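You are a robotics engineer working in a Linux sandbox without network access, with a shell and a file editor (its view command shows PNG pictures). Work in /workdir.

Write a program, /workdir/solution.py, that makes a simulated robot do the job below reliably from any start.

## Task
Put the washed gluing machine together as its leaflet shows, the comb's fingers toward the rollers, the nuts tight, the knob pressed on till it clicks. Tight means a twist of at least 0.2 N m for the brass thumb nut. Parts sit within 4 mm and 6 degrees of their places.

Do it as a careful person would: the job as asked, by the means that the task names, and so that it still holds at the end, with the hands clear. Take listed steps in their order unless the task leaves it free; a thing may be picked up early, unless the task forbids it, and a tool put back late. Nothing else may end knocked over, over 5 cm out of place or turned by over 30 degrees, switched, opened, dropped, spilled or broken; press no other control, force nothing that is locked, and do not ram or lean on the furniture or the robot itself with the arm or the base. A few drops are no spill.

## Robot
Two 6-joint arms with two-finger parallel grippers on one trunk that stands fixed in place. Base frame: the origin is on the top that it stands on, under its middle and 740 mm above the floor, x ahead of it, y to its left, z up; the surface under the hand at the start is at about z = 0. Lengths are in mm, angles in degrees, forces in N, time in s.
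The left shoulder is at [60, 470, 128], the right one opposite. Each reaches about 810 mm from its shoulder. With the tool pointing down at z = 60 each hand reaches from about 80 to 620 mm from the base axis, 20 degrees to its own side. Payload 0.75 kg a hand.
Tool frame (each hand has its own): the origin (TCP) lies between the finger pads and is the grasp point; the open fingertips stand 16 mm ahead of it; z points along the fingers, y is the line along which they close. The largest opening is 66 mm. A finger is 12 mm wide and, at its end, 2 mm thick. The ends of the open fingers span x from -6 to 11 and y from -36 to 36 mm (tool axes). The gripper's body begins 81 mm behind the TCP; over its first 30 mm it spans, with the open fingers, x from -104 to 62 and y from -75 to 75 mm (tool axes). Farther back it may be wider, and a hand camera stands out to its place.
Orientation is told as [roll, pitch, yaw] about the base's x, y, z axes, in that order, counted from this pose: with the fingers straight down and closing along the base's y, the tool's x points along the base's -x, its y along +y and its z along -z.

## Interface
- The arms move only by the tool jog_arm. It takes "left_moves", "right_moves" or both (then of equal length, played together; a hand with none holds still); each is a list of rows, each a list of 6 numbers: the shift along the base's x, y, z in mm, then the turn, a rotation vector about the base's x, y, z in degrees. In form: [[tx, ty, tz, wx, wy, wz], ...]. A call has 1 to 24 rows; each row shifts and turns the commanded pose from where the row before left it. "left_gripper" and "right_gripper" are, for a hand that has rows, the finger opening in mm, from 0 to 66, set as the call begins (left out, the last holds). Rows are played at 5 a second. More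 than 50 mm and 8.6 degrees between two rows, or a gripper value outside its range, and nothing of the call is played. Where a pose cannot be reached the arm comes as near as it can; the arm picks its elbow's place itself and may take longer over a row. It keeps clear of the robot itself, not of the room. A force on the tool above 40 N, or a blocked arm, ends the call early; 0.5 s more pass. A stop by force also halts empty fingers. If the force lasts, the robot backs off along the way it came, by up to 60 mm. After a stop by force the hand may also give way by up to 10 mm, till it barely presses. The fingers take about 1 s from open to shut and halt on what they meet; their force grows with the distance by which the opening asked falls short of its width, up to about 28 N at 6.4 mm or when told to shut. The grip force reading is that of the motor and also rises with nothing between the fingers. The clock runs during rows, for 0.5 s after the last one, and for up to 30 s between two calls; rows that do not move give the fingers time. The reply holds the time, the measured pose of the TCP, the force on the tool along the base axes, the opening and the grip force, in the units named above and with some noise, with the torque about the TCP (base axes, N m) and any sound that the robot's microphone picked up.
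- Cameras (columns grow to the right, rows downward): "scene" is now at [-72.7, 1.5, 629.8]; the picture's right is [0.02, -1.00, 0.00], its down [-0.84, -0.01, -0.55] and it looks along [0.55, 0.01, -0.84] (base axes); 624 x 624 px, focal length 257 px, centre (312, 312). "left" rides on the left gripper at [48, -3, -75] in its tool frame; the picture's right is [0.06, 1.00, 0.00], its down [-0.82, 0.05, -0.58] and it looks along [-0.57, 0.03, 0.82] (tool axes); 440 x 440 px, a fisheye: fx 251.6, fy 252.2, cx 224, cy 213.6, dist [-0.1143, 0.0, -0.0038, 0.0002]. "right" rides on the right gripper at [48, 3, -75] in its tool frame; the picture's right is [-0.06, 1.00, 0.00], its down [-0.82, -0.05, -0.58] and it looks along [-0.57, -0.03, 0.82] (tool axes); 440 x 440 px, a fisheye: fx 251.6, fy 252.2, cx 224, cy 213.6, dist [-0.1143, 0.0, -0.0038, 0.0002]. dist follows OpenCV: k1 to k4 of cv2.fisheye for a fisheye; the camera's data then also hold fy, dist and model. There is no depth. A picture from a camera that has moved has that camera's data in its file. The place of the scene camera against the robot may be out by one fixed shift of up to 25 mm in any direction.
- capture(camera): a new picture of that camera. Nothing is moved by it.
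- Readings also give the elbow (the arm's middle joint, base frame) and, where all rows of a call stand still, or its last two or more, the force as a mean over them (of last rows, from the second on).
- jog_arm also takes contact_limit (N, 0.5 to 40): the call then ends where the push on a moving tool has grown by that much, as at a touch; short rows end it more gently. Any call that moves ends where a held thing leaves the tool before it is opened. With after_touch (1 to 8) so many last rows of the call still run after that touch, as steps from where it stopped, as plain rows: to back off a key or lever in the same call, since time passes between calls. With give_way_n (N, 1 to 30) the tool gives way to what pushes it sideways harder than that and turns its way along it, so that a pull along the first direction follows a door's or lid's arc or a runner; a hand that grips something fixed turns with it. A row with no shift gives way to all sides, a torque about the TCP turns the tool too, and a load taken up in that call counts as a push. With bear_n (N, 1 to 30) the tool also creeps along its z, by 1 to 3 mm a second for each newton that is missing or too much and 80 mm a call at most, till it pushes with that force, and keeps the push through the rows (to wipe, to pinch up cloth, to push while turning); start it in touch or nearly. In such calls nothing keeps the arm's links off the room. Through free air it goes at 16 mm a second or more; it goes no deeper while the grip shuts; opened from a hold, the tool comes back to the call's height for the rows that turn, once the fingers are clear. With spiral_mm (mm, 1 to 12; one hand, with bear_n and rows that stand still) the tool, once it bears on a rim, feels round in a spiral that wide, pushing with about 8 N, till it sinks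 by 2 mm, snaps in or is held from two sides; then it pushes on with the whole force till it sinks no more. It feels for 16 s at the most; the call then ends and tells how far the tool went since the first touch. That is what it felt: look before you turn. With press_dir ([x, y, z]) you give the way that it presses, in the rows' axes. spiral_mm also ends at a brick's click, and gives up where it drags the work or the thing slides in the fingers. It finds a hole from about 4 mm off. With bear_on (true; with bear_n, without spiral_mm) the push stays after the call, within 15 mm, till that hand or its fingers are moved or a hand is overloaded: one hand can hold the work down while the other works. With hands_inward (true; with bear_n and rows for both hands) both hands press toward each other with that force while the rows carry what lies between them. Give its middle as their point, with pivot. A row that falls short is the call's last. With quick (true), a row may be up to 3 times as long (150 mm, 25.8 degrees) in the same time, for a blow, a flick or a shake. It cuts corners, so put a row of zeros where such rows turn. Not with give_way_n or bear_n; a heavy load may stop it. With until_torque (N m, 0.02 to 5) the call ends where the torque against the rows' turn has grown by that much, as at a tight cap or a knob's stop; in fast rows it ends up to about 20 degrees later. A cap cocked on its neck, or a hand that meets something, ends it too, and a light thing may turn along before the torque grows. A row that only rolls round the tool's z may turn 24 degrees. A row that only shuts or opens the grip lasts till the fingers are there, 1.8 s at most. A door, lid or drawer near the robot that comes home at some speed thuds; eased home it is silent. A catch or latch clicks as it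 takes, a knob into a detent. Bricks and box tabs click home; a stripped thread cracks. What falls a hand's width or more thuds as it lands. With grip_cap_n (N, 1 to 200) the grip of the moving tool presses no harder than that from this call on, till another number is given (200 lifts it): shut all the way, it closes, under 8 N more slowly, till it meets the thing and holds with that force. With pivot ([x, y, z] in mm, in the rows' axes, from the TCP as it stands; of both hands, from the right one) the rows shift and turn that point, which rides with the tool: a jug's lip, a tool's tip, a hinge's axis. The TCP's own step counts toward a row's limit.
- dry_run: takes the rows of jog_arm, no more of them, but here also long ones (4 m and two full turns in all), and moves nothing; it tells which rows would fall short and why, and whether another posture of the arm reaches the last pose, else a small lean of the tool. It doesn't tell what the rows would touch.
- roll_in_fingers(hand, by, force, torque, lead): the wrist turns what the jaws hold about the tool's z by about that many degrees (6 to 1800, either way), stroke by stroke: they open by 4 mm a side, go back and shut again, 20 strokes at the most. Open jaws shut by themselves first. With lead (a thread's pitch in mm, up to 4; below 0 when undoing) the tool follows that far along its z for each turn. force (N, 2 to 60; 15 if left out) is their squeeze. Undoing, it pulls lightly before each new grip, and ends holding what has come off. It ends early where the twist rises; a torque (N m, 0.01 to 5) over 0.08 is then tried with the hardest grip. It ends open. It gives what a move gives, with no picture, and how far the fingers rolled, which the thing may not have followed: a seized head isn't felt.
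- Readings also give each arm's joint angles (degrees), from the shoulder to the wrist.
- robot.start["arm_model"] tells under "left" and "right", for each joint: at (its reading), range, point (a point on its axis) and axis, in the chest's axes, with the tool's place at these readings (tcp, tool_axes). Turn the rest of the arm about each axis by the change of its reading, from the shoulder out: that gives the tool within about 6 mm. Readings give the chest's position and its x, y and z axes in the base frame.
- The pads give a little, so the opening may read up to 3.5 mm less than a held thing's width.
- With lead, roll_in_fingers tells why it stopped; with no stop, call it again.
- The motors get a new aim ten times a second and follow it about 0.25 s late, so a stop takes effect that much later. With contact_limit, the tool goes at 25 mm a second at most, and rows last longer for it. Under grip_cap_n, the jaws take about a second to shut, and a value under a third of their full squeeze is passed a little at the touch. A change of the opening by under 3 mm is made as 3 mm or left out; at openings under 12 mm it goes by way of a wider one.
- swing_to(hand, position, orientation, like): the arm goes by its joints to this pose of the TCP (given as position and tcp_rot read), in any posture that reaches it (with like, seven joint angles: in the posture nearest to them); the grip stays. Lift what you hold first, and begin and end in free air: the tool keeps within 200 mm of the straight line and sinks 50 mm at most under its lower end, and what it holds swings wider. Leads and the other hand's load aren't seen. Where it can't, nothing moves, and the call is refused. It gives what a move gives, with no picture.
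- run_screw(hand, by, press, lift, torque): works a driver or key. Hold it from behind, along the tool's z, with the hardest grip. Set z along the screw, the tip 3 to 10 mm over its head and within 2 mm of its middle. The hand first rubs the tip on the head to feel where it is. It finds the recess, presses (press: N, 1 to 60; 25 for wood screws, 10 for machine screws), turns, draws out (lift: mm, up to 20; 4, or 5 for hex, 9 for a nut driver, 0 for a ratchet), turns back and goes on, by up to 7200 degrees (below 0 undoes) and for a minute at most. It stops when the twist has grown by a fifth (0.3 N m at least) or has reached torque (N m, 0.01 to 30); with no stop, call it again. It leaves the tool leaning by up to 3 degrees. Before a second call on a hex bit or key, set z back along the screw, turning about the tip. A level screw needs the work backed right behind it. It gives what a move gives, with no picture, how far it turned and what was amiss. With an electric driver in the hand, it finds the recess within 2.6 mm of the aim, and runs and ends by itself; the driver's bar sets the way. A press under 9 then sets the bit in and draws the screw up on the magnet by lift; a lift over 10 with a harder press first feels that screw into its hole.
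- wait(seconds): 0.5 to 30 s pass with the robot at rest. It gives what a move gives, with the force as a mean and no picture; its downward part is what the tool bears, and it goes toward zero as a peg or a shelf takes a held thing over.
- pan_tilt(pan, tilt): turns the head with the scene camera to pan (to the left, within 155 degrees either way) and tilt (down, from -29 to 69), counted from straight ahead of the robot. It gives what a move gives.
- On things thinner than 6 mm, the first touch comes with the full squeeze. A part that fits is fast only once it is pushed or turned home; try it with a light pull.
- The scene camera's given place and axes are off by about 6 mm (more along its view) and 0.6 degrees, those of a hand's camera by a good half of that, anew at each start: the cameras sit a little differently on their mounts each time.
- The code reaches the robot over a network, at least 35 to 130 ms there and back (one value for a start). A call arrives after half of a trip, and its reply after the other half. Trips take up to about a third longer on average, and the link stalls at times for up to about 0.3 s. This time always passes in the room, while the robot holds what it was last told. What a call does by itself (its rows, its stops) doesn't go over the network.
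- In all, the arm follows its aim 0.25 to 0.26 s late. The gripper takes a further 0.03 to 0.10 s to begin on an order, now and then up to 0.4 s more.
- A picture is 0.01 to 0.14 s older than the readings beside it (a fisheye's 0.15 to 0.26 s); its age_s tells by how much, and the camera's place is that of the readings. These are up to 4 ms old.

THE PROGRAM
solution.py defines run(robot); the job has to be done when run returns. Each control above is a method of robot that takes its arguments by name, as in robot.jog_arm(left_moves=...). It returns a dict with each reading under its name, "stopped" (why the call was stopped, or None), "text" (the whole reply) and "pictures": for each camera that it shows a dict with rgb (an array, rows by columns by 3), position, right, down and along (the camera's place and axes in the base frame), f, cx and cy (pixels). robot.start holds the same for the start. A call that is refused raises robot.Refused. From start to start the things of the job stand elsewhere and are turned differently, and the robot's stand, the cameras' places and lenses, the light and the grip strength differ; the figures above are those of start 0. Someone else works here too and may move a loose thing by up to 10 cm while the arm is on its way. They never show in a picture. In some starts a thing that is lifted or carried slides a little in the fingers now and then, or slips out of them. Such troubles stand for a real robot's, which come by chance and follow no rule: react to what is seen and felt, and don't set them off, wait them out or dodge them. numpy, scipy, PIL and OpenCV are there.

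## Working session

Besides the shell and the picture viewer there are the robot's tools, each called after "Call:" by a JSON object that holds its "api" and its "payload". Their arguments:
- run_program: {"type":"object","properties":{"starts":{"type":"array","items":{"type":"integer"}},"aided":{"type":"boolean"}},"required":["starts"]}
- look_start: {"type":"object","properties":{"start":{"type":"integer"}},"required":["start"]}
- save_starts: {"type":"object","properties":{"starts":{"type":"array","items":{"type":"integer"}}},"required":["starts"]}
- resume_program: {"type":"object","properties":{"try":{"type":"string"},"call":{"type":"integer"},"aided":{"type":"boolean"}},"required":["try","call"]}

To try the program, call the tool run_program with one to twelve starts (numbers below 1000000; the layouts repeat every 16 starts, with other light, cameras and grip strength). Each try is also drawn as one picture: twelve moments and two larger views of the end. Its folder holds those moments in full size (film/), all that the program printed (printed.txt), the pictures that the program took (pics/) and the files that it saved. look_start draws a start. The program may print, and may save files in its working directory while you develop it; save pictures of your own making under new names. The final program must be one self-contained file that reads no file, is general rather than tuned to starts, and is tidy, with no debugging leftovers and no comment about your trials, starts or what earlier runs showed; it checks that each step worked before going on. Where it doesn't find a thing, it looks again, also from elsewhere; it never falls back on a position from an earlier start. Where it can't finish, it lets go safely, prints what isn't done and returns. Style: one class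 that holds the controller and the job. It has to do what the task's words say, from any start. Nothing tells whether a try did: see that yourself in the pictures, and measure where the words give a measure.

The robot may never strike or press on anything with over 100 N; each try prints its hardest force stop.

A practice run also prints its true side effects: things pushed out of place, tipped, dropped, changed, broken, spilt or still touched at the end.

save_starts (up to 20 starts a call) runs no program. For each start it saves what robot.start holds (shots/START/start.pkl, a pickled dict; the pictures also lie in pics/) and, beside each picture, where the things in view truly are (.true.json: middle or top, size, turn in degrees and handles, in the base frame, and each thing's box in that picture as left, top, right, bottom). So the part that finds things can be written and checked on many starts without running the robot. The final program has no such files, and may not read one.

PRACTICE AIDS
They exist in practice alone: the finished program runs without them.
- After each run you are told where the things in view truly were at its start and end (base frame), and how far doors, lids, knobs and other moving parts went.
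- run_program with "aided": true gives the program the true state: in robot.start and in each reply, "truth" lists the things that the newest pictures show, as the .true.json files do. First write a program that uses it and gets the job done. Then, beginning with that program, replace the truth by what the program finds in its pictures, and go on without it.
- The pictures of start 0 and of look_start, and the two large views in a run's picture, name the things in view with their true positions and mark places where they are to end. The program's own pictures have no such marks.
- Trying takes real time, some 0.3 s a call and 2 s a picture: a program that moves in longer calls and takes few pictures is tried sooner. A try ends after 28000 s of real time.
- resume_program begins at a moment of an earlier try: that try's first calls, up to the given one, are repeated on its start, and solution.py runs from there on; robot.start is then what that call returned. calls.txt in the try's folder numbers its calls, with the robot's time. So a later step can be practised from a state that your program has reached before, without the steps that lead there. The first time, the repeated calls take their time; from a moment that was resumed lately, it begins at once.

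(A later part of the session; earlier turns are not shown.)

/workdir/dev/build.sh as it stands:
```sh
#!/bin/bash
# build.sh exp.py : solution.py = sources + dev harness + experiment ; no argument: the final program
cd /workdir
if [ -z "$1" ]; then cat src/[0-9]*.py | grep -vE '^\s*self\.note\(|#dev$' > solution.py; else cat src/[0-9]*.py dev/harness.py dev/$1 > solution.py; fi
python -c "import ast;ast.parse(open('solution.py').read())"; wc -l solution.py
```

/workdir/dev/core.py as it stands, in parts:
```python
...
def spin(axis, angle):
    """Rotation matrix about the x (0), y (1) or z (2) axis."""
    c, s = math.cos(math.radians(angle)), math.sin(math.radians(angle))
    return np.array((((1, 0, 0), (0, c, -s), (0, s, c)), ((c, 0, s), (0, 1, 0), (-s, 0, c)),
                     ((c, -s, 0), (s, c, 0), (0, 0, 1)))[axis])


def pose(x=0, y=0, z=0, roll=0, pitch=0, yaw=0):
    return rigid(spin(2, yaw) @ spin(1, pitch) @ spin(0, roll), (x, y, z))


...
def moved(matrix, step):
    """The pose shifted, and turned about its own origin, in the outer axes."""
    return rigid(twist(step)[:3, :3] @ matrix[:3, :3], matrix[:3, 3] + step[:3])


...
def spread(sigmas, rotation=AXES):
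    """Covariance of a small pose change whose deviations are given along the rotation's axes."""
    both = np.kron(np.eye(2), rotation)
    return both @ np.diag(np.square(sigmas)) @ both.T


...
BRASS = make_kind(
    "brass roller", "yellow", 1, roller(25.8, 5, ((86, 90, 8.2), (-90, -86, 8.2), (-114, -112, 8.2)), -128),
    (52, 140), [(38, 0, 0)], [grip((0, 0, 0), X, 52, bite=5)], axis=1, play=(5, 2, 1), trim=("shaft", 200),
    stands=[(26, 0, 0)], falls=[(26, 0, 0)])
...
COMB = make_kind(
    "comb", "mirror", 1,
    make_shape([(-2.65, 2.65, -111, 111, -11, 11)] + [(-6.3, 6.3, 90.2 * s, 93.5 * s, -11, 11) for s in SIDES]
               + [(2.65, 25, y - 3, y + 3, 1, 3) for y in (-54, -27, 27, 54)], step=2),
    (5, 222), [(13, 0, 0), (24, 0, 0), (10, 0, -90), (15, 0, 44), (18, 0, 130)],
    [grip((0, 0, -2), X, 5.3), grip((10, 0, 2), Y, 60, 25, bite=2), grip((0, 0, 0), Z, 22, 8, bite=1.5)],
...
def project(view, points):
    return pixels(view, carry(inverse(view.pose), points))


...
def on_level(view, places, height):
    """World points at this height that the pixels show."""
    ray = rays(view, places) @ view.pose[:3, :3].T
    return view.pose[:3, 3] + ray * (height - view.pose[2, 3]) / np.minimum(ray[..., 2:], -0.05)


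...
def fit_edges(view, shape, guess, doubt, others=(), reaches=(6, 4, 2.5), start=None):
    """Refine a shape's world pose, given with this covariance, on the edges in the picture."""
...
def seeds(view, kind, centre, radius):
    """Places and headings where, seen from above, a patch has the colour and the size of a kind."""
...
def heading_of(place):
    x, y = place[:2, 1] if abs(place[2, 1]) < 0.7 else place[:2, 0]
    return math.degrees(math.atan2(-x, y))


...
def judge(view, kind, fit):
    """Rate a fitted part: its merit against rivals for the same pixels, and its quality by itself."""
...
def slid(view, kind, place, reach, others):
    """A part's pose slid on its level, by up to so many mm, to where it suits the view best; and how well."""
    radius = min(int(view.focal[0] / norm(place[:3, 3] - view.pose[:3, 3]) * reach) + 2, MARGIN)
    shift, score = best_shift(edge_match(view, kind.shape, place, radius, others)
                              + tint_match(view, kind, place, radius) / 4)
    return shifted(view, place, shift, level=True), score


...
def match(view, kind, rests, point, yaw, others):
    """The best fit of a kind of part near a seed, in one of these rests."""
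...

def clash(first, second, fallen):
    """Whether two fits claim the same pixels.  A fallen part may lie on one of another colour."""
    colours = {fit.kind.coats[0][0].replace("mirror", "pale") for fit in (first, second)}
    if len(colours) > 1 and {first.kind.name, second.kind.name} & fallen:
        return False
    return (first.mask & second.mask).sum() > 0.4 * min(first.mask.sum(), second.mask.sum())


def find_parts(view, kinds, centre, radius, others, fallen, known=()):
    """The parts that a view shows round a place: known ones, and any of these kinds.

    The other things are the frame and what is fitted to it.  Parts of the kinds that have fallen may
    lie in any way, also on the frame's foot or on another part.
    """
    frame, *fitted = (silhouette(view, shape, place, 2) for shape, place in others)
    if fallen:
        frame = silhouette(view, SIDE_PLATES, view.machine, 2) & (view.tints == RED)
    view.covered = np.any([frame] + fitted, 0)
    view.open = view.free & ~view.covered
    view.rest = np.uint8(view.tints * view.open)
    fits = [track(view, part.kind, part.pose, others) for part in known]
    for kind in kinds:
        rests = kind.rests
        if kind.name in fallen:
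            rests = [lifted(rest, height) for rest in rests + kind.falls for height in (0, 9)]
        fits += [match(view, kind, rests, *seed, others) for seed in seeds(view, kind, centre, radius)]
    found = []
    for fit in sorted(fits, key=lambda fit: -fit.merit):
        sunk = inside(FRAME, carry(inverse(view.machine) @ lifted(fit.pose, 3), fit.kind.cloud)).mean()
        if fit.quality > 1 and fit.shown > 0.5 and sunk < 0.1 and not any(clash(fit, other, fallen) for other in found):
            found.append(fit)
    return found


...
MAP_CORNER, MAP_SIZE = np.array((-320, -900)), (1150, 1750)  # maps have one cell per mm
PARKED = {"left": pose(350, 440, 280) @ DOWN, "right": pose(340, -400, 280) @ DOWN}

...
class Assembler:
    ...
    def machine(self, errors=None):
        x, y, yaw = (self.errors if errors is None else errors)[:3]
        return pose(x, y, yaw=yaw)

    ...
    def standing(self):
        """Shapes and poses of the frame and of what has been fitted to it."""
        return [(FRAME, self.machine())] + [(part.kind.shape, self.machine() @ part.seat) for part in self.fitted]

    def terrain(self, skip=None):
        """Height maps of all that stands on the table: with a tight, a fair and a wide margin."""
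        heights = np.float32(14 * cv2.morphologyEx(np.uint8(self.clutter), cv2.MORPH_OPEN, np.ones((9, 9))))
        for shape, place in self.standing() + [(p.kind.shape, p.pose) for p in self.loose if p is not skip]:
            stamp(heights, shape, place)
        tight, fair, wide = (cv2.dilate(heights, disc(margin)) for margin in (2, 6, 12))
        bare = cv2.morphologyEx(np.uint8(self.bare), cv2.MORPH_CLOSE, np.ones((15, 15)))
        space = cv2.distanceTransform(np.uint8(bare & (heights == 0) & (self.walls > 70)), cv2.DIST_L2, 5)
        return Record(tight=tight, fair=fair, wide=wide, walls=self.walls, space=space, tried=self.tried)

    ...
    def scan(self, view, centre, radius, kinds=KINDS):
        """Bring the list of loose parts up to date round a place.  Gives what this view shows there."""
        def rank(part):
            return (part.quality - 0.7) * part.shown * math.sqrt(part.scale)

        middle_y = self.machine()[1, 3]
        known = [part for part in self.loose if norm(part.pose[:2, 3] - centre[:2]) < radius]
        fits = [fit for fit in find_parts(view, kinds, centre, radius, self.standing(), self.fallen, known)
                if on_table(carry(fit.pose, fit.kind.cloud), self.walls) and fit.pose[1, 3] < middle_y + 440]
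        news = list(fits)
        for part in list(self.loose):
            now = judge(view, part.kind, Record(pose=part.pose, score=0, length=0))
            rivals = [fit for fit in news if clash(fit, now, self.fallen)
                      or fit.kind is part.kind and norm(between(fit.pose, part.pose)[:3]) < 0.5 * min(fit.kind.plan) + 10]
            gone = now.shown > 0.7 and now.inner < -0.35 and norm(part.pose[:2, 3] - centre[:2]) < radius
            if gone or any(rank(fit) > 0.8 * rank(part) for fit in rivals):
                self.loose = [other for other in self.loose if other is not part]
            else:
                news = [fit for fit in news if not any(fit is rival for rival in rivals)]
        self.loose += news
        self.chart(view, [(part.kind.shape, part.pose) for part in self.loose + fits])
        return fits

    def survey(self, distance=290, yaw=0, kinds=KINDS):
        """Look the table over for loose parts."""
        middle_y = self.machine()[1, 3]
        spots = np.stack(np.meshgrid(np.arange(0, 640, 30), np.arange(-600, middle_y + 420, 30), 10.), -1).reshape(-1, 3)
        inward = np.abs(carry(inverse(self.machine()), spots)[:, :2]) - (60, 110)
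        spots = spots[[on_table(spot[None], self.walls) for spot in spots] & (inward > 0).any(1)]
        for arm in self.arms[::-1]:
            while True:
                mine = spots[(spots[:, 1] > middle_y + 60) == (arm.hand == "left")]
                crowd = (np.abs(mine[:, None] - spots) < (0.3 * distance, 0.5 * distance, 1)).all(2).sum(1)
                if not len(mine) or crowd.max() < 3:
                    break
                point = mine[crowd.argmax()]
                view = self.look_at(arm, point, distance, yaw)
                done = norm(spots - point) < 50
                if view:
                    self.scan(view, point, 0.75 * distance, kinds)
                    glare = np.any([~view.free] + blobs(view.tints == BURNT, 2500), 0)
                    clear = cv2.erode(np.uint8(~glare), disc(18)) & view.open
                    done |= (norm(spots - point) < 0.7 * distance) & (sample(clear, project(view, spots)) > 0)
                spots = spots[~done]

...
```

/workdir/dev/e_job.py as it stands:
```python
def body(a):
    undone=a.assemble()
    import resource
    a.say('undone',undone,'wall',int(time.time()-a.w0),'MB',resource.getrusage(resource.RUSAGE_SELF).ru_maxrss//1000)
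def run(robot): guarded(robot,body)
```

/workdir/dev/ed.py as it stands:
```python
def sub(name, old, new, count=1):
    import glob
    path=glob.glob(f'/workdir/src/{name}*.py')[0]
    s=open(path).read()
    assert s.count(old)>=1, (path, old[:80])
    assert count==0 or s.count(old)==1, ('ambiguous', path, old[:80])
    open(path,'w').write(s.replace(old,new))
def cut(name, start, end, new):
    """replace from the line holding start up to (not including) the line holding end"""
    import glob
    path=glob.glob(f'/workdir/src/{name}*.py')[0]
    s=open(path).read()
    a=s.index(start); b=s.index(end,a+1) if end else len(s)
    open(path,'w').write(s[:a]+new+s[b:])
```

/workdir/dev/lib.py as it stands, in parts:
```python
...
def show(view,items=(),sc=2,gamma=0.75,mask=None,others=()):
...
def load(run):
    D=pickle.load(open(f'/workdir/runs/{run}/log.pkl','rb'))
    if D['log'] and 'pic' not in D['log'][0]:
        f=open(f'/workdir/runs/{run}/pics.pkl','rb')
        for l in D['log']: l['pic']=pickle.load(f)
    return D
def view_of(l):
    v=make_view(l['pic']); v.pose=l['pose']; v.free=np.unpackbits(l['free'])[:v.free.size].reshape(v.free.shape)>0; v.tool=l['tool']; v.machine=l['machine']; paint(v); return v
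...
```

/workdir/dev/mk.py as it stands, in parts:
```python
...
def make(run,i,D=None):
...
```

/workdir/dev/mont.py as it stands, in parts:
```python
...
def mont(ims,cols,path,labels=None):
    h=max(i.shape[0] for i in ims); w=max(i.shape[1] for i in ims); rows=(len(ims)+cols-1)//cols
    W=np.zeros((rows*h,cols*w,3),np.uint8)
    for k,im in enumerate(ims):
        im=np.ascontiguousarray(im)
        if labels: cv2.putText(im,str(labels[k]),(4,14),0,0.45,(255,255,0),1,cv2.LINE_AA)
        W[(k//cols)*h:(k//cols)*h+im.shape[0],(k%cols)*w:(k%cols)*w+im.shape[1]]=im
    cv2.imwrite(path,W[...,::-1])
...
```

View /tmp/a.png

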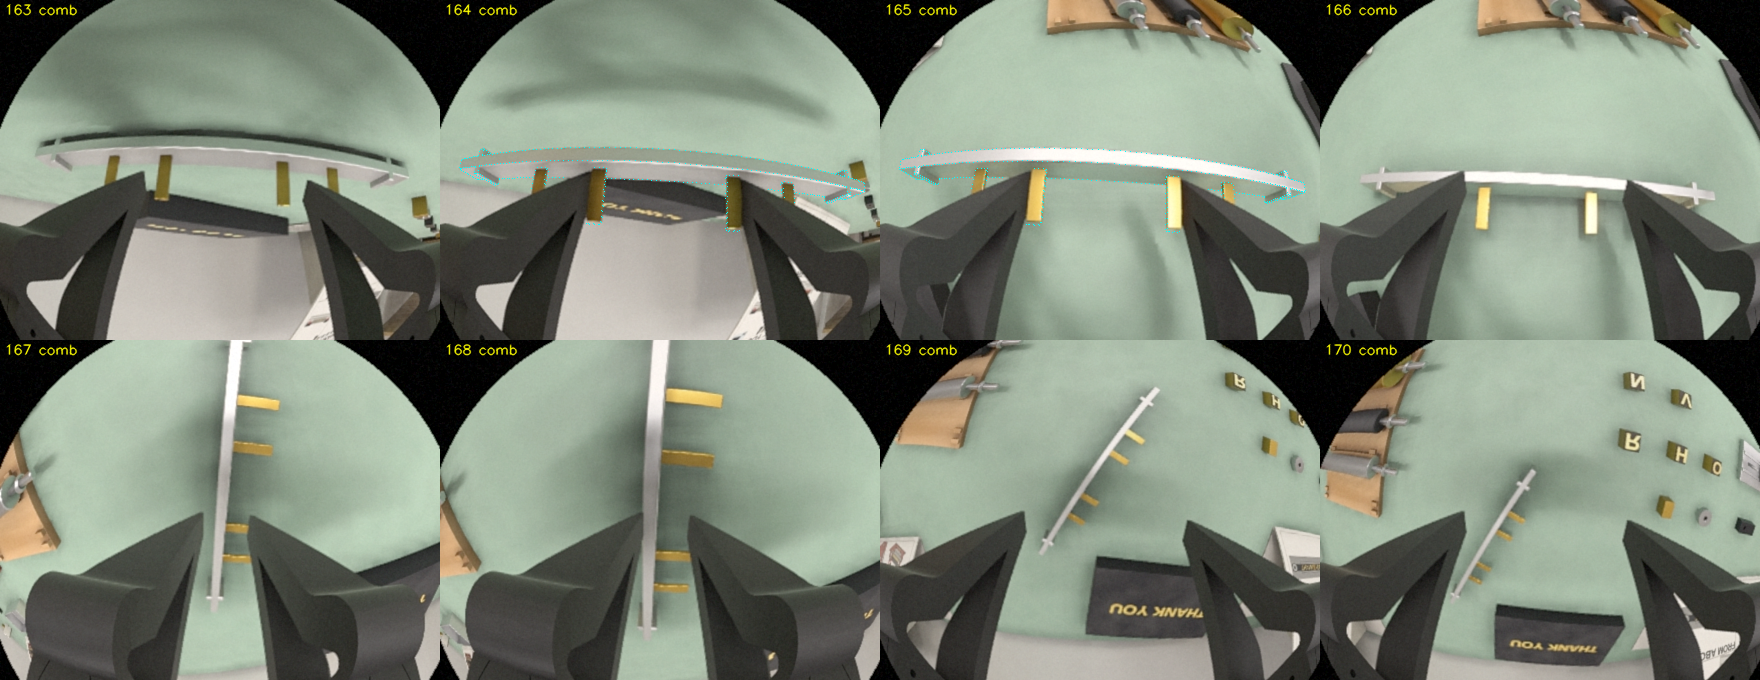

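```bash
cd /workdir/dev; cat > p3.py <<'EOF'
from ed import *
sub('35','''def clash(''','''def propped(view, fit, others):
    """Improve the fit of a part that may have come to lie on other things, higher up or aslant."""
    kind, wide = fit.kind, spread((6, 6, 10, 10, 10, 6))
    for _ in range(5 * (fit.score < 0.6 and fit.quality > 0.5)):
        fits = [fit]
        for rise, *turn in ((0, 0, 0, 0), (15, 0, 0, 0), (35, 0, 0, 0), (8, 12, 0, 0), (8, -12, 0, 0),
                            (0, 0, 25, 0), (0, 0, -25, 0), (0, 0, 0, 7), (0, 0, 0, -7)):
            start = moved(fit.pose, np.r_[0, 0, 0, spin(2, heading_of(fit.pose)) @ turn])
            start[:3, 3] = on_level(view, project(view, start[:3, 3]), start[2, 3] + rise)
            start, _ = slid(view, kind, start, 5 + max(kind.plan) / 9, others)
            fits.append(judge(view, kind, fit_edges(view, kind.shape, start, wide, others, (8, 6, 4, 2.5))))
        fit = max(fits, key=lambda other: other.merit)
        if fit.merit < 1.03 * fits[0].merit:
            break
    return fit


def clash(''')
sub('35','''        fits += [match(view, kind, rests, *seed, others) for seed in seeds(view, kind, centre, radius)]
''','''        matches = [match(view, kind, rests, *seed, others) for seed in seeds(view, kind, centre, radius)]
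        fits += [propped(view, fit, others) for fit in matches] if kind.name in fallen else matches
''')
sub('50','''        space = cv2.distanceTransform''','''        bare[:, int(self.machine()[1, 3] + SPAN - 40 - MAP_CORNER[1]):] = 0
        space = cv2.distanceTransform''')
sub('50','middle_y + 440]','middle_y + SPAN]')
sub('50','middle_y + 420, 30)','middle_y + SPAN - 20, 30)')
sub('40','''PARKED =''','''SPAN = 440  # how far to the left of the frame its parts may lie
PARKED =''')
EOF
python p3.py; cat > t3.py <<'EOF'
from mk import *
ims=[];lab=[]
for run,idx,kind in (('15',(186,187,214,216,223,224),BRASS),('10',(185,186,193,222,247),COMB),('14',(54,55,58),COMB)):
  D=load('041_start'+run)
  for i in idx:
    a,arm,l,D=make('041_start'+run,i,D); v=view_of(l)
    if 'centre' not in l: continue
    t0=time.time(); F=find_parts(v,[kind],l['centre'],l['radius'],a.standing(),{kind.name}); dt=time.time()-t0
    print(run,i,'%.1fs'%dt,*['%s %s s%.2f in%.2f ring%.2f q%.2f m%.0f sh%.2f'%(f.pose[:3,3].round(),f.pose[2,:3].round(2),f.score,f.inner,f.ring,f.quality,f.merit,f.shown) for f in F])
    ims.append(show(v,[(kind.shape,f.pose) for f in F],1)[:340,30:410]); lab.append(f'{run} {i}')
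mont(ims,5,'/tmp/a.png',lab)
EOF
python t3.py
```

```text
15 186 1.7s [219.00 112.00  63.00] [-0.01 -0.08  1.00] s0.62 in1.02 ring0.01 q1.41 m1104 sh0.64
15 187 2.1s [239.00 116.00  41.00] [ 0.00 -0.01  1.00] s0.37 in0.90 ring0.09 q1.18 m722 sh0.59
15 214 0.7s
15 216 1.5s [218.00 111.00  64.00] [-0.01 -0.09  1.00] s0.67 in0.95 ring0.01 q1.46 m1896 sh0.64
15 223 2.5s [218.00 109.00  63.00] [0.42 0.07 0.91] s0.63 in0.94 ring0.02 q1.41 m1906 sh0.84
15 224 2.1s [219.00 111.00  62.00] [0.00 0.08 1.00] s0.63 in0.99 ring0.01 q1.41 m1274 sh0.88
10 185 4.5s
10 186 4.7s
10 193 4.6s
10 222 5.1s
10 247 5.8s
14 54 4.4s [196.00 192.00  17.00] [ 0.98  0.03 -0.21] s0.79 in0.94 ring0.02 q1.36 m727 sh1.00
14 55 5.7s [197.00 192.00  16.00] [ 0.92 -0.02  0.38] s0.67 in0.86 ring0.02 q1.22 m638 sh0.94
14 58 5.3s [197.00 195.00  11.00] [ 0.99  0.09 -0.12] s0.50 in0.88 ring0.03 q1.05 m594 sh1.00
```

View /tmp/a.png

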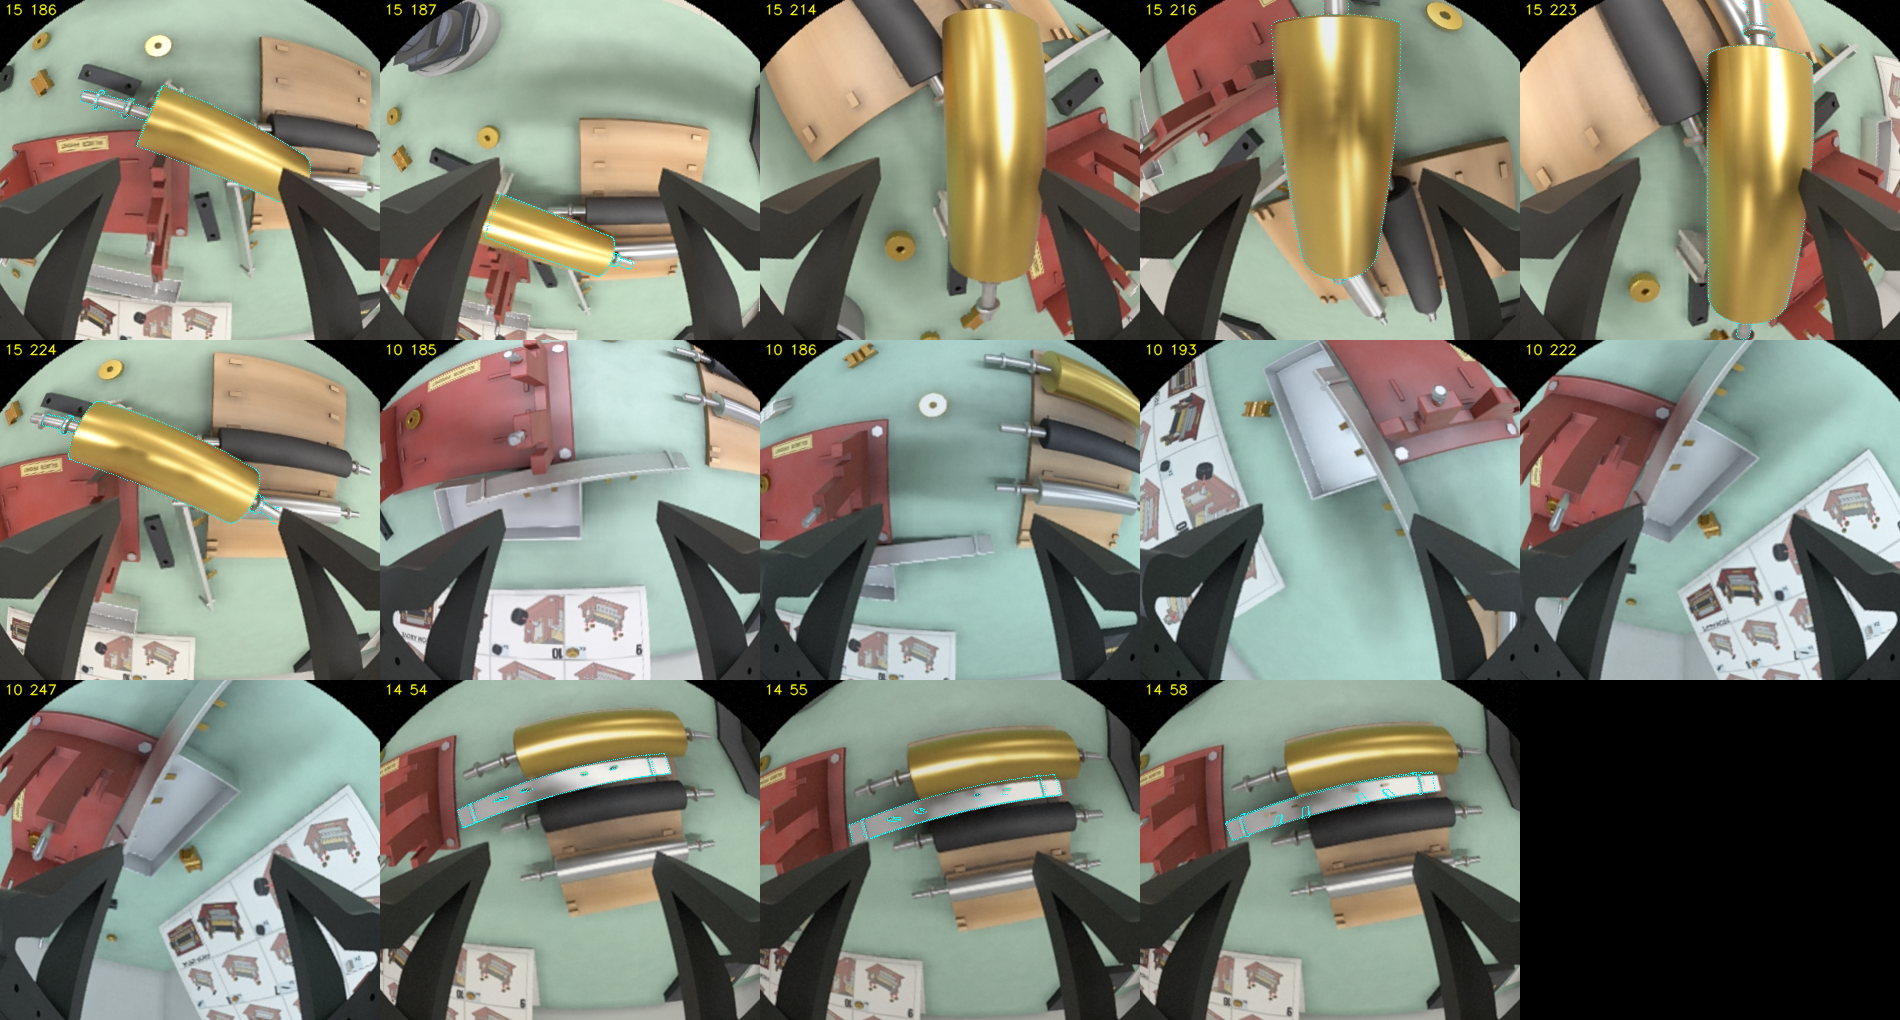

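```bash
cd /workdir/dev; cat > p4.py <<'EOF'
from ed import *
cut('35','        for rise, *turn in','            start[:3, 3] = on_level','''        for rise, slope, lean, yaw in ((0, 0, 0, 0), (15, 0, 0, 0), (35, 0, 0, 0), (8, 12, 0, 0), (8, -12, 0, 0),
                                       (0, 0, 25, 0), (0, 0, -25, 0), (0, 0, 0, 7), (0, 0, 0, -7), (0, 0, 0, 180)):
            start = moved(fit.pose @ pose(yaw=yaw), np.r_[0, 0, 0, spin(2, heading_of(fit.pose)) @ (slope, lean, 0)])
''')
sub('35','if fit.merit < 1.03 * fits[0].merit:','if fit.merit < 1.01 * fits[0].merit:')
EOF
python p4.py; sed -i "s/for run,idx,kind in (.*/for run,idx,kind in (('15',(186,187,214,216,223,224),BRASS),):/; s/f.pose\[2,:3\].round(2)/f.pose[:3,1].round(2)/" t3.py; python t3.py; cd ..; dev/build.sh e_job.py
```

```text
15 186 1.8s [219.00 112.00  63.00] [ 0.38  0.92 -0.08] s0.62 in1.02 ring0.01 q1.41 m1104 sh0.64
15 187 2.4s [239.00 116.00  41.00] [ 0.39  0.92 -0.01] s0.37 in0.90 ring0.09 q1.18 m722 sh0.59
15 214 0.7s
15 216 1.7s [218.00 111.00  64.00] [ 0.38  0.92 -0.09] s0.67 in0.95 ring0.01 q1.46 m1896 sh0.64
15 223 3.3s [218.00 109.00  63.00] [ 0.37  0.92 -0.08] s0.63 in0.95 ring0.03 q1.40 m1943 sh0.95
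15 224 2.9s [219.00 111.00  63.00] [ 0.39  0.92 -0.08] s0.64 in0.99 ring0.01 q1.42 m1301 sh0.98
2161 solution.py
```

Call:
{"api": "run_program", "payload": {"starts": [78,79,74,85,88,93,81,82], "aided": true}}

```text
start 78: the program ran to its end; ended at 1684 s after 935 calls; force stops 0; side effects: none; picture: runs/042_start78/film.png
truly, at the start (base frame, mm): glue pan middle [362.0, -109.0, 14.0], turned 103.0 degrees; bronze half bearing middle [101.0, -326.0, 8.0], turned -40.0 degrees; white spacer block middle [268.0, -544.0, 21.0], turned -92.0 degrees; bronze half bearing middle [21.0, -292.0, 8.0], turned -89.0 degrees; black cap bar middle [199.0, -318.0, 6.0], turned 10.0 degrees; bronze half bearing middle [514.0, -420.0, 8.0], turned -150.0 degrees; white spacer block middle [203.0, -236.0, 21.0], turned 41.0 degrees; bronze half bearing middle [235.0, -446.0, 8.0], turned -85.0 degrees; black cap bar middle [240.0, -397.0, 6.0], turned -82.0 degrees; brass glue roller middle [145.0, 218.0, 38.0], turned -164.0 degrees; rubber feed roller middle [210.0, 245.0, 28.0], turned -164.0 degrees; steel metering roller middle [267.0, 262.0, 27.0], turned -164.0 degrees; pick-off comb middle [403.0, 299.0, 19.0], turned 6.0 degrees; brass thumb nut middle [28.0, -224.0, 7.0], turned 136.0 degrees; brass thumb nut middle [367.0, -480.0, 7.0], turned -18.0 degrees; brass thumb nut middle [150.0, -357.0, 7.0], turned -89.0 degrees
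truly, at the end (base frame, mm): glue pan middle [200.0, -50.0, 22.0], turned 90.0 degrees; white spacer block middle [200.0, 51.0, 73.0], turned 90.0 degrees; bronze half bearing middle [200.0, -150.0, 102.0], turned 90.0 degrees; black cap bar middle [199.0, -150.0, 117.0], turned -90.0 degrees; white spacer block middle [200.0, -150.0, 73.0], turned -90.0 degrees; bronze half bearing middle [200.0, 50.0, 102.0], turned 90.0 degrees; black cap bar middle [201.0, 50.0, 117.0], turned 90.0 degrees; brass glue roller middle [200.0, -56.0, 52.0], turned -180.0 degrees; rubber feed roller middle [200.0, -49.0, 94.0], turned -180.0 degrees; steel metering roller middle [242.0, -50.0, 52.0], turned 180.0 degrees; pick-off comb middle [162.0, -49.0, 67.0], turned -90.0 degrees; brass thumb nut middle [225.0, 50.0, 130.0], turned 28.0 degrees; brass thumb nut middle [175.0, 50.0, 130.0], turned 58.0 degrees; brass thumb nut middle [175.0, -150.0, 130.0], turned -24.0 degrees; brass thumb nut middle [225.0, -150.0, 130.0], turned 64.0 degrees; black winding knob middle [201.0, -177.0, 52.0], turned 0.0 degrees
[50 157s cpu63] complete [201.00 -49.00]
Setback: the nut does not lie where it was seen.
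Setback: the right arm was halted: it would meet the robot's body.
[935 1684s cpu188] undone [] wall 1617 MB 377

start 79: the program ran to its end; ended at 2251 s after 1180 calls; force stops 0; side effects: none; picture: runs/042_start79/film.png
truly, at the start (base frame, mm): glue pan middle [463.0, -14.0, 14.0], turned 80.0 degrees; bronze half bearing middle [394.0, -222.0, 8.0], turned -94.0 degrees; white spacer block middle [437.0, -305.0, 21.0], turned -47.0 degrees; bronze half bearing middle [326.0, -251.0, 8.0], turned -89.0 degrees; black cap bar middle [166.0, -11.0, 6.0], turned 154.0 degrees; bronze half bearing middle [328.0, -462.0, 8.0], turned -121.0 degrees; white spacer block middle [532.0, -407.0, 21.0], turned 76.0 degrees; bronze half bearing middle [298.0, -337.0, 8.0], turned -87.0 degrees; black cap bar middle [185.0, -309.0, 6.0], turned 145.0 degrees; brass glue roller middle [139.0, 206.0, 38.0], turned -176.0 degrees; rubber feed roller middle [208.0, 219.0, 28.0], turned -176.0 degrees; steel metering roller middle [267.0, 223.0, 27.0], turned -176.0 degrees; pick-off comb middle [363.0, 213.0, 11.0], turned 97.0 degrees; brass thumb nut middle [258.0, -548.0, 7.0], turned -73.0 degrees; brass thumb nut middle [85.0, -109.0, 7.0], turned -52.0 degrees; brass thumb nut middle [529.0, -327.0, 7.0], turned -52.0 degrees
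truly, at the end (base frame, mm): glue pan middle [301.0, -49.0, 22.0], turned 90.0 degrees; white spacer block middle [300.0, 50.0, 73.0], turned -90.0 degrees; bronze half bearing middle [300.0, -150.0, 102.0], turned -90.0 degrees; black cap bar middle [299.0, 50.0, 117.0], turned -90.0 degrees; bronze half bearing middle [300.0, 50.0, 44.0], turned 90.0 degrees; white spacer block middle [300.0, -150.0, 73.0], turned 90.0 degrees; bronze half bearing middle [300.0, 50.0, 102.0], turned 90.0 degrees; black cap bar middle [300.0, -150.0, 117.0], turned -90.0 degrees; brass glue roller middle [300.0, -57.0, 52.0], turned -180.0 degrees; rubber feed roller middle [300.0, -50.0, 94.0], turned 0.0 degrees; steel metering roller middle [342.0, -51.0, 52.0], turned 180.0 degrees; pick-off comb middle [263.0, -51.0, 67.0], turned -90.0 degrees; brass thumb nut middle [275.0, -150.0, 130.0], turned -24.0 degrees; brass thumb nut middle [325.0, 50.0, 130.0], turned -111.0 degrees; brass thumb nut middle [325.0, -150.0, 130.0], turned 102.0 degrees; brass thumb nut middle [275.0, 50.0, 130.0], turned 48.0 degrees
[51 160s cpu66] complete [298.00 -46.00]
Setback: the cap bar slipped out of the right hand.
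Setback: the nut slipped out of the left hand.
Setback: the nut slipped out of the right hand.
Setback: no nut is seen within reach.
Setback: no nut is seen within reach.
Setback: no nut is seen within reach.
Setback: the fingers did not close on the nut.
Setback: no nut is seen within reach.
Setback: no nut is seen within reach.
Setback: no nut is seen within reach.
[1180 2251s cpu356] undone [] wall 2136 MB 329

start 74: the program ran to its end; ended at 2374 s after 1233 calls; force stops 9, the hardest at 50 N; side effects: none; picture: runs/042_start74/film.png
truly, at the start (base frame, mm): 
truly, at the end (base frame, mm): glue pan middle [300.0, -150.0, 22.0], turned -90.0 degrees; bronze half bearing middle [300.0, -250.0, 44.0], turned 90.0 degrees; white spacer block middle [300.0, -250.0, 73.0], turned -90.0 degrees; bronze half bearing middle [300.0, -250.0, 102.0], turned -92.0 degrees; black cap bar middle [300.0, -50.0, 117.0], turned 90.0 degrees; bronze half bearing middle [300.0, -50.0, 44.0], turned 90.0 degrees; white spacer block middle [300.0, -50.0, 73.0], turned -90.0 degrees; bronze half bearing middle [300.0, -50.0, 102.0], turned -90.0 degrees; black cap bar middle [301.0, -250.0, 117.0], turned -90.0 degrees; brass glue roller middle [300.0, -156.0, 52.0], turned 180.0 degrees; rubber feed roller middle [300.0, -150.0, 94.0], turned 180.0 degrees; steel metering roller middle [342.0, -150.0, 52.0], turned 180.0 degrees; pick-off comb middle [263.0, -151.0, 67.0], turned -90.0 degrees; brass thumb nut middle [275.0, -250.0, 130.0], turned 86.0 degrees; brass thumb nut middle [325.0, -250.0, 130.0], turned -94.0 degrees; brass thumb nut middle [275.0, -50.0, 130.0], turned 99.0 degrees
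[56 175s cpu75] complete [ 297.00 -148.00]
Setback: the left arm was halted: stopped in row 10 (left hand): the force on the tool passed its limit at 45 N (the readings are from after the stop); the commanded pose is now the measured one.
Setback: the left arm was halted: stopped in row 8 (left hand): the force on the tool passed its limit at 46 N (the readings are from after the stop); the commanded pose is now the measured one.
Setback: the left arm was halted: stopped in row 9 (left hand): the force on the tool passed its limit at 40 N (the readings are from after the stop); the commanded pose is now the measured one.
Setback: the left arm was halted: stopped in row 10 (left hand): the force on the tool passed its limit at 40 N (the readings are from after the stop); the commanded pose is now the measured one.
Setback: the left arm was halted: stopped in row 9 (left hand): the force on the tool passed its limit at 40 N (the readings are from after the stop); the commanded pose is now the measured one.
Setback: the left arm was halted: stopped in row 10 (left hand): the force on the tool passed its limit at 40 N (the readings are from after the stop); the commanded pose is now the measured one.
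Setback: the left arm was halted: stopped in row 10 (left hand): the force on the tool passed its limit at 42 N (the readings are from after the stop); the commanded pose is now the measured one.
Setback: the left arm was halted: stopped in row 9 (left hand): the force on the tool passed its limit at 49 N (the readings are from after the stop); the commanded pose is now the measured one.
Setback: the left arm was halted: stopped in row 9 (left hand): the force on the tool passed its limit at 50 N (the readings are from after the stop); the commanded pose is now the measured one.
Setback: the right arm was halted: stopped in row 4 (right hand): the held thing left the tool; the commanded pose is now the measured one.
[1233 2374s cpu323] undone [] wall 2371 MB 323

start 85: the program ran to its end; ended at 2100 s after 1062 calls; force stops 0; side effects: none; picture: runs/042_start85/film.png
truly, at the start (base frame, mm): glue pan middle [474.0, 17.0, 14.0], turned -94.0 degrees; bronze half bearing middle [491.0, -535.0, 8.0], turned 41.0 degrees; white spacer block middle [269.0, -450.0, 21.0], turned -48.0 degrees; bronze half bearing middle [306.0, -320.0, 8.0], turned -71.0 degrees; black cap bar middle [444.0, -149.0, 6.0], turned 46.0 degrees; bronze half bearing middle [256.0, -213.0, 8.0], turned -90.0 degrees; white spacer block middle [217.0, -95.0, 21.0], turned -174.0 degrees; bronze half bearing middle [149.0, -363.0, 8.0], turned -96.0 degrees; black cap bar middle [381.0, -390.0, 6.0], turned 122.0 degrees; brass glue roller middle [180.0, 287.0, 38.0], turned 175.0 degrees; rubber feed roller middle [250.0, 288.0, 28.0], turned 175.0 degrees; steel metering roller middle [310.0, 282.0, 27.0], turned 175.0 degrees; pick-off comb middle [452.0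, 310.0, 19.0], turned 18.0 degrees; brass thumb nut middle [369.0, -519.0, 7.0], turned -155.0 degrees; brass thumb nut middle [127.0, -86.0, 7.0], turned 8.0 degrees; brass thumb nut middle [229.0, -255.0, 7.0], turned -76.0 degrees
truly, at the end (base frame, mm): glue pan middle [301.0, -50.0, 22.0], turned -90.0 degrees; white spacer block middle [300.0, 50.0, 73.0], turned 90.0 degrees; bronze half bearing middle [300.0, 50.0, 102.0], turned 90.0 degrees; black cap bar middle [300.0, -150.0, 117.0], turned -90.0 degrees; bronze half bearing middle [300.0, 50.0, 44.0], turned -90.0 degrees; white spacer block middle [300.0, -150.0, 73.0], turned 89.0 degrees; bronze half bearing middle [300.0, -150.0, 102.0], turned -90.0 degrees; black cap bar middle [301.0, 50.0, 117.0], turned -90.0 degrees; brass glue roller middle [300.0, -56.0, 52.0], turned -180.0 degrees; rubber feed roller middle [300.0, -50.0, 94.0], turned 180.0 degrees; steel metering roller middle [342.0, -51.0, 52.0], turned 180.0 degrees; pick-off comb middle [263.0, -50.0, 67.0], turned -90.0 degrees; brass thumb nut middle [275.0, -150.0, 130.0], turned -91.0 degrees; brass thumb nut middle [325.0, 50.0, 130.0], turned 71.0 degrees; brass thumb nut middle [275.0, 50.0, 130.0], turned -52.0 degrees; brass thumb nut middle [325.0, -150.0, 130.0], turned 2.0 degrees
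[59 189s cpu72] pan:0 [304.00 -53.00]
Setback: no pan is seen within reach.
Setback: the right arm was halted: it would meet the robot's body.
Setback: the right arm was halted: it would meet the robot's body.
Setback: the fingers did not close on the bearing.
[1062 2100s cpu344] undone [] wall 2085 MB 350

start 88: the program ran to its end; ended at 1746 s after 643 calls; force stops 0; side effects: none; picture: runs/042_start88/film.png
truly, at the start (base frame, mm): 
truly, at the end (base frame, mm): 
[54 181s cpu80] complete [199.00   1.00]
Setback: the pan does not lie where it was seen.
Setback: no pan is seen within reach.
Setback: no pan is seen within reach.
Setback: no pan is seen within reach.
Setback: no pan is seen within reach.
Setback: no pan is seen within reach.
Setback: no pan is seen within reach.
Setback: no pan is seen within reach.
Setback: no pan is seen within reach.
Setback: no pan is seen within reach.
[643 1746s cpu582] undone [2, 3, 4, 5, 6, 7, 8, 9, 10, 11, 12, 13, 14, 15, 16, 17] wall 1849 MB 356

start 93: the program ran to its end; ended at 2028 s after 1057 calls; force stops 0; side effects: none; picture: runs/042_start93/film.png
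truly, at the start (base frame, mm): 
truly, at the end (base frame, mm): glue pan middle [299.0, 3.0, 25.0], turned -89.0 degrees; bronze half bearing middle [300.0, 100.0, 44.0], turned 90.0 degrees; white spacer block middle [300.0, -100.0, 73.0], turned -90.0 degrees; bronze half bearing middle [300.0, -100.0, 102.0], turned -90.0 degrees; black cap bar middle [300.0, -100.0, 117.0], turned 90.0 degrees; white spacer block middle [300.0, 100.0, 73.0], turned -90.0 degrees; bronze half bearing middle [300.0, 100.0, 102.0], turned 90.0 degrees; black cap bar middle [300.0, 100.0, 117.0], turned -90.0 degrees; brass glue roller middle [300.0, -7.0, 52.0], turned -180.0 degrees; rubber feed roller middle [300.0, -1.0, 94.0], turned -180.0 degrees; steel metering roller middle [342.0, 1.0, 52.0], turned 0.0 degrees; pick-off comb middle [262.0, 1.0, 67.0], turned -90.0 degrees; brass thumb nut middle [275.0, 100.0, 130.0], turned 112.0 degrees; brass thumb nut middle [275.0, -100.0, 130.0], turned -149.0 degrees; brass thumb nut middle [325.0, 100.0, 130.0], turned -10.0 degrees; brass thumb nut middle [325.0, -100.0, 130.0], turned -168.0 degrees
[55 177s cpu71] complete [297.00  -4.00]
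[1057 2028s cpu271] undone [] wall 1985 MB 363

start 81: the program ran to its end; ended at 1819 s after 994 calls; force stops 1, the hardest at 42 N; side effects: none; picture: runs/042_start81/film.png
truly, at the start (base frame, mm): glue pan middle [438.0, 63.0, 14.0], turned -90.0 degrees; bronze half bearing middle [106.0, 15.0, 8.0], turned 160.0 degrees; white spacer block middle [316.0, 163.0, 21.0], turned 177.0 degrees; bronze half bearing middle [247.0, -305.0, 8.0], turned -53.0 degrees; black cap bar middle [544.0, -462.0, 6.0], turned -86.0 degrees; bronze half bearing middle [270.0, -193.0, 8.0], turned 127.0 degrees; white spacer block middle [557.0, -340.0, 21.0], turned -103.0 degrees; bronze half bearing middle [120.0, -301.0, 8.0], turned -125.0 degrees; black cap bar middle [459.0, -115.0, 6.0], turned 178.0 degrees; brass glue roller middle [261.0, 382.0, 38.0], turned 159.0 degrees; rubber feed roller middle [328.0, 365.0, 28.0], turned 159.0 degrees; steel metering roller middle [384.0, 343.0, 27.0], turned 159.0 degrees; pick-off comb middle [518.0, 360.0, 11.0], turned -91.0 degrees; brass thumb nut middle [268.0, -410.0, 7.0], turned -132.0 degrees; brass thumb nut middle [197.0, -234.0, 7.0], turned -72.0 degrees; brass thumb nut middle [439.0, -339.0, 7.0], turned -89.0 degrees
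truly, at the end (base frame, mm): glue pan middle [300.0, -1.0, 22.0], turned -90.0 degrees; bronze half bearing middle [300.0, 100.0, 44.0], turned 90.0 degrees; white spacer block middle [300.0, 100.0, 73.0], turned -90.0 degrees; bronze half bearing middle [300.0, 100.0, 102.0], turned 90.0 degrees; black cap bar middle [300.0, 100.0, 117.0], turned 90.0 degrees; white spacer block middle [300.0, -100.0, 73.0], turned -90.0 degrees; bronze half bearing middle [300.0, -100.0, 102.0], turned 90.0 degrees; black cap bar middle [300.0, -101.0, 117.0], turned -90.0 degrees; brass glue roller middle [300.0, -6.0, 52.0], turned -180.0 degrees; rubber feed roller middle [300.0, 1.0, 94.0], turned -180.0 degrees; steel metering roller middle [342.0, 0.0, 52.0], turned 180.0 degrees; pick-off comb middle [262.0, 0.0, 67.0], turned -90.0 degrees; brass thumb nut middle [325.0, -100.0, 130.0], turned -100.0 degrees; brass thumb nut middle [275.0, 100.0, 130.0], turned -69.0 degrees; brass thumb nut middle [275.0, -100.0, 130.0], turned -54.0 degrees; brass thumb nut middle [325.0, 100.0, 130.0], turned 51.0 degrees
[57 177s cpu72] complete [296.00   2.00]
Setback: the cap bar slipped out of the right hand.
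Setback: the cap bar is not seen in its place.
Setback: the nut has swung round in the fingers.
Setback: the right arm was halted: stopped in row 1 (right hand): the force on the tool passed its limit at 42 N (the readings are from after the stop); the commanded pose is now the measured one.
[994 1818s cpu219] undone [] wall 1742 MB 345

start 82: the program ran to its end; ended at 1651 s after 910 calls; force stops 0; side effects: none; picture: runs/042_start82/film.png
truly, at the start (base frame, mm): glue pan middle [457.0, 92.0, 14.0], turned 105.0 degrees; bronze half bearing middle [559.0, -418.0, 8.0], turned 6.0 degrees; white spacer block middle [178.0, -293.0, 21.0], turned -155.0 degrees; bronze half bearing middle [252.0, -333.0, 8.0], turned -99.0 degrees; black cap bar middle [154.0, -103.0, 6.0], turned 86.0 degrees; bronze half bearing middle [443.0, -228.0, 8.0], turned -81.0 degrees; white spacer block middle [539.0, -348.0, 21.0], turned 129.0 degrees; bronze half bearing middle [376.0, -417.0, 8.0], turned -58.0 degrees; black cap bar middle [321.0, -306.0, 6.0], turned 12.0 degrees; brass glue roller middle [159.0, 244.0, 38.0], turned 174.0 degrees; rubber feed roller middle [229.0, 245.0, 28.0], turned 174.0 degrees; steel metering roller middle [289.0, 239.0, 27.0], turned 174.0 degrees; pick-off comb middle [346.0, 214.0, 24.0], turned 77.0 degrees; brass thumb nut middle [390.0, -273.0, 7.0], turned 144.0 degrees; brass thumb nut middle [68.0, -261.0, 7.0], turned -24.0 degrees; brass thumb nut middle [173.0, -192.0, 7.0], turned -152.0 degrees
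truly, at the end (base frame, mm): glue pan middle [300.0, -49.0, 22.0], turned 90.0 degrees; bronze half bearing middle [300.0, 50.0, 44.0], turned -90.0 degrees; white spacer block middle [300.0, 50.0, 73.0], turned -90.0 degrees; bronze half bearing middle [300.0, -150.0, 102.0], turned -90.0 degrees; black cap bar middle [300.0, 50.0, 117.0], turned -90.0 degrees; white spacer block middle [300.0, -150.0, 73.0], turned -90.0 degrees; bronze half bearing middle [300.0, 50.0, 102.0], turned 90.0 degrees; black cap bar middle [300.0, -151.0, 117.0], turned -90.0 degrees; brass glue roller middle [300.0, -57.0, 52.0], turned -180.0 degrees; rubber feed roller middle [300.0, -51.0, 94.0], turned 0.0 degrees; steel metering roller middle [342.0, -51.0, 52.0], turned -180.0 degrees; pick-off comb middle [262.0, -51.0, 67.0], turned -90.0 degrees; brass thumb nut middle [325.0, 50.0, 130.0], turned -165.0 degrees; brass thumb nut middle [275.0, 50.0, 130.0], turned -54.0 degrees; brass thumb nut middle [275.0, -150.0, 130.0], turned 179.0 degrees; brass thumb nut middle [325.0, -150.0, 130.0], turned -75.0 degrees
[55 174s cpu69] complete [303.00 -48.00]
[910 1651s cpu193] undone [] wall 1644 MB 361
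```

```bash
cd /workdir/dev; grep -n "===== 2" -A14 ../runs/042_start88/notes.txt | cut -c1-170 | head -20; echo; grep "===== 2 " -A22 ../runs/042_start93/notes.txt | cut -c1-170 | grep -E "PECK|LOW|CHECK|DONE|hold"; echo; grep -E "STOP|PLAN|=====" ../runs/042_start74/notes.txt | cut -c1-140 | grep -B2 STOP | head -14;  grep SETBACK ../runs/042_start74/notes.txt | sed -E 's/the left arm.*measured one//' | head -3
```

```text
51:[130 339s L46] ===== 2 pan
52-[130 339s L46] PLAN pan left 0.68 True [345.48  39.51  12.78] tool z [ 0.01 -0.01 -1.00] x [-0.00  1.00 -0.01]
53-[134 354s L47] scan []
54-[134 354s L47] refit 0.09 [-1.65 -0.30 -0.64 -0.43 -0.07  0.99]
55-[134 354s L47] SETBACK the pan does not lie where it was seen do:2023 fetch:1697 take:1625 refit:1567
56:[192 512s L72] ===== 2 pan
57-[192 512s L72] SETBACK no pan is seen within reach do:2023 fetch:1695 choose:1685
58:[247 663s L95] ===== 2 pan
59-[247 663s L95] SETBACK no pan is seen within reach do:2023 fetch:1695 choose:1685
60:[302 816s L118] ===== 2 pan
61-[302 816s L118] SETBACK no pan is seen within reach do:2023 fetch:1695 choose:1685
62:[359 972s L142] ===== 2 pan
63-[359 972s L142] SETBACK no pan is seen within reach do:2023 fetch:1695 choose:1685
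64:[416 1123s L166] ===== 2 pan
65-[416 1123s L166] SETBACK no pan is seen within reach do:2023 fetch:1695 choose:1685
66:[471 1278s L189] ===== 2 pan
67-[471 1278s L189] SETBACK no pan is seen within reach do:2023 fetch:1695 choose:1685
68:[526 1429s L212] ===== 2 pan
69-[526 1429s L212] SETBACK no pan is seen within reach do:2023 fetch:1695 choose:1685
70:[583 1582s L236] ===== 2 pan

[163 417s L52] hold 0.64 250 [-3.57  0.57 -2.60 -1.93  0.20  0.40] frame 0.67 167
[165 421s L53] hold 0.62 252 [-0.06  0.08 -0.01  0.07  0.18 -0.11] frame 0.71 107
[167 425s L54] hold 0.62 253 [-0.15 -0.05 -0.19  0.05 -0.24  0.06] frame 0.77 127
[174 437s L55] hold 0.67 244 [ 0.29 -0.41 -0.95  0.32  0.60 -0.01] frame 0.85 126
[174 437s L55] PECK False [0.00 0.00 0.00] [0.31 0.09 4.82 0.56 0.19 0.13] short -4.28 [0.8, -0.7, 2.3]
[179 445s L56] CHECK [ 0.99  3.39  2.00  1.30 -0.94  0.10] 4.39
[181 449s L57] CHECK [ 0.65  2.03  2.78  2.38 -0.63  0.69] 6.48
[183 455s L58] CHECK [ 1.32  3.06  1.14  0.80 -2.75  0.25] 3.92
[183 455s L58] DONE 3 call 183 wall 572

[200 449s L66] ===== 5 steel roller
[200 449s L66] PLAN steel roller left 18.79 True [285.01 193.70  24.99] tool z [ 0.04 -0.57 -0.82] x [ 0.05 -0.82  0.58]
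[225 494s L74] STOP stopped in row 10 (left hand): the force on the tool passed its limit at 45 N (the reading
[238 525s L78] ===== 5 steel roller
[238 525s L78] PLAN steel roller left 21.44 True [280.77 191.87  27.06] tool z [-0.24  0.57 -0.78] x [0.11 0.82 0.56]
[262 580s L84] STOP stopped in row 8 (left hand): the force on the tool passed its limit at 46 N (the readings
[275 611s L88] ===== 5 steel roller
[275 611s L88] PLAN steel roller left 21.02 True [280.54 193.99  27.84] tool z [-0.24  0.57 -0.78] x [0.11 0.82 0.56]
[302 667s L96] STOP stopped in row 9 (left hand): the force on the tool passed its limit at 40 N (the readings
[315 698s L100] ===== 5 steel roller
[315 698s L100] PLAN steel roller left 21.25 True [279.83 196.72  27.30] tool z [-0.03  0.59 -0.81] x [-0.04  0.81  0.59]
[337 748s L106] STOP stopped in row 10 (left hand): the force on the tool passed its limit at 40 N (the reading
[350 780s L110] ===== 5 steel roller
[350 780s L110] PLAN steel roller left 21.18 True [278.91 196.26  27.59] tool z [-0.24  0.58 -0.78] x [0.11 0.81 0.57]
[225 494s L74] SETBACK  do:2023 mount:1794 put_in:1785 lower:1777 rub:1756 trace:1287 play:2149 play:1254
[262 580s L84] SETBACK  do:2023 mount:1794 put_in:1784 insert:1763 peck:1750 rub:1756 trace:1287 play:2149 play:1254
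[302 667s L96] SETBACK  do:2023 mount:1794 put_in:1785 lower:1777 rub:1756 trace:1287 play:2149 play:1254
```

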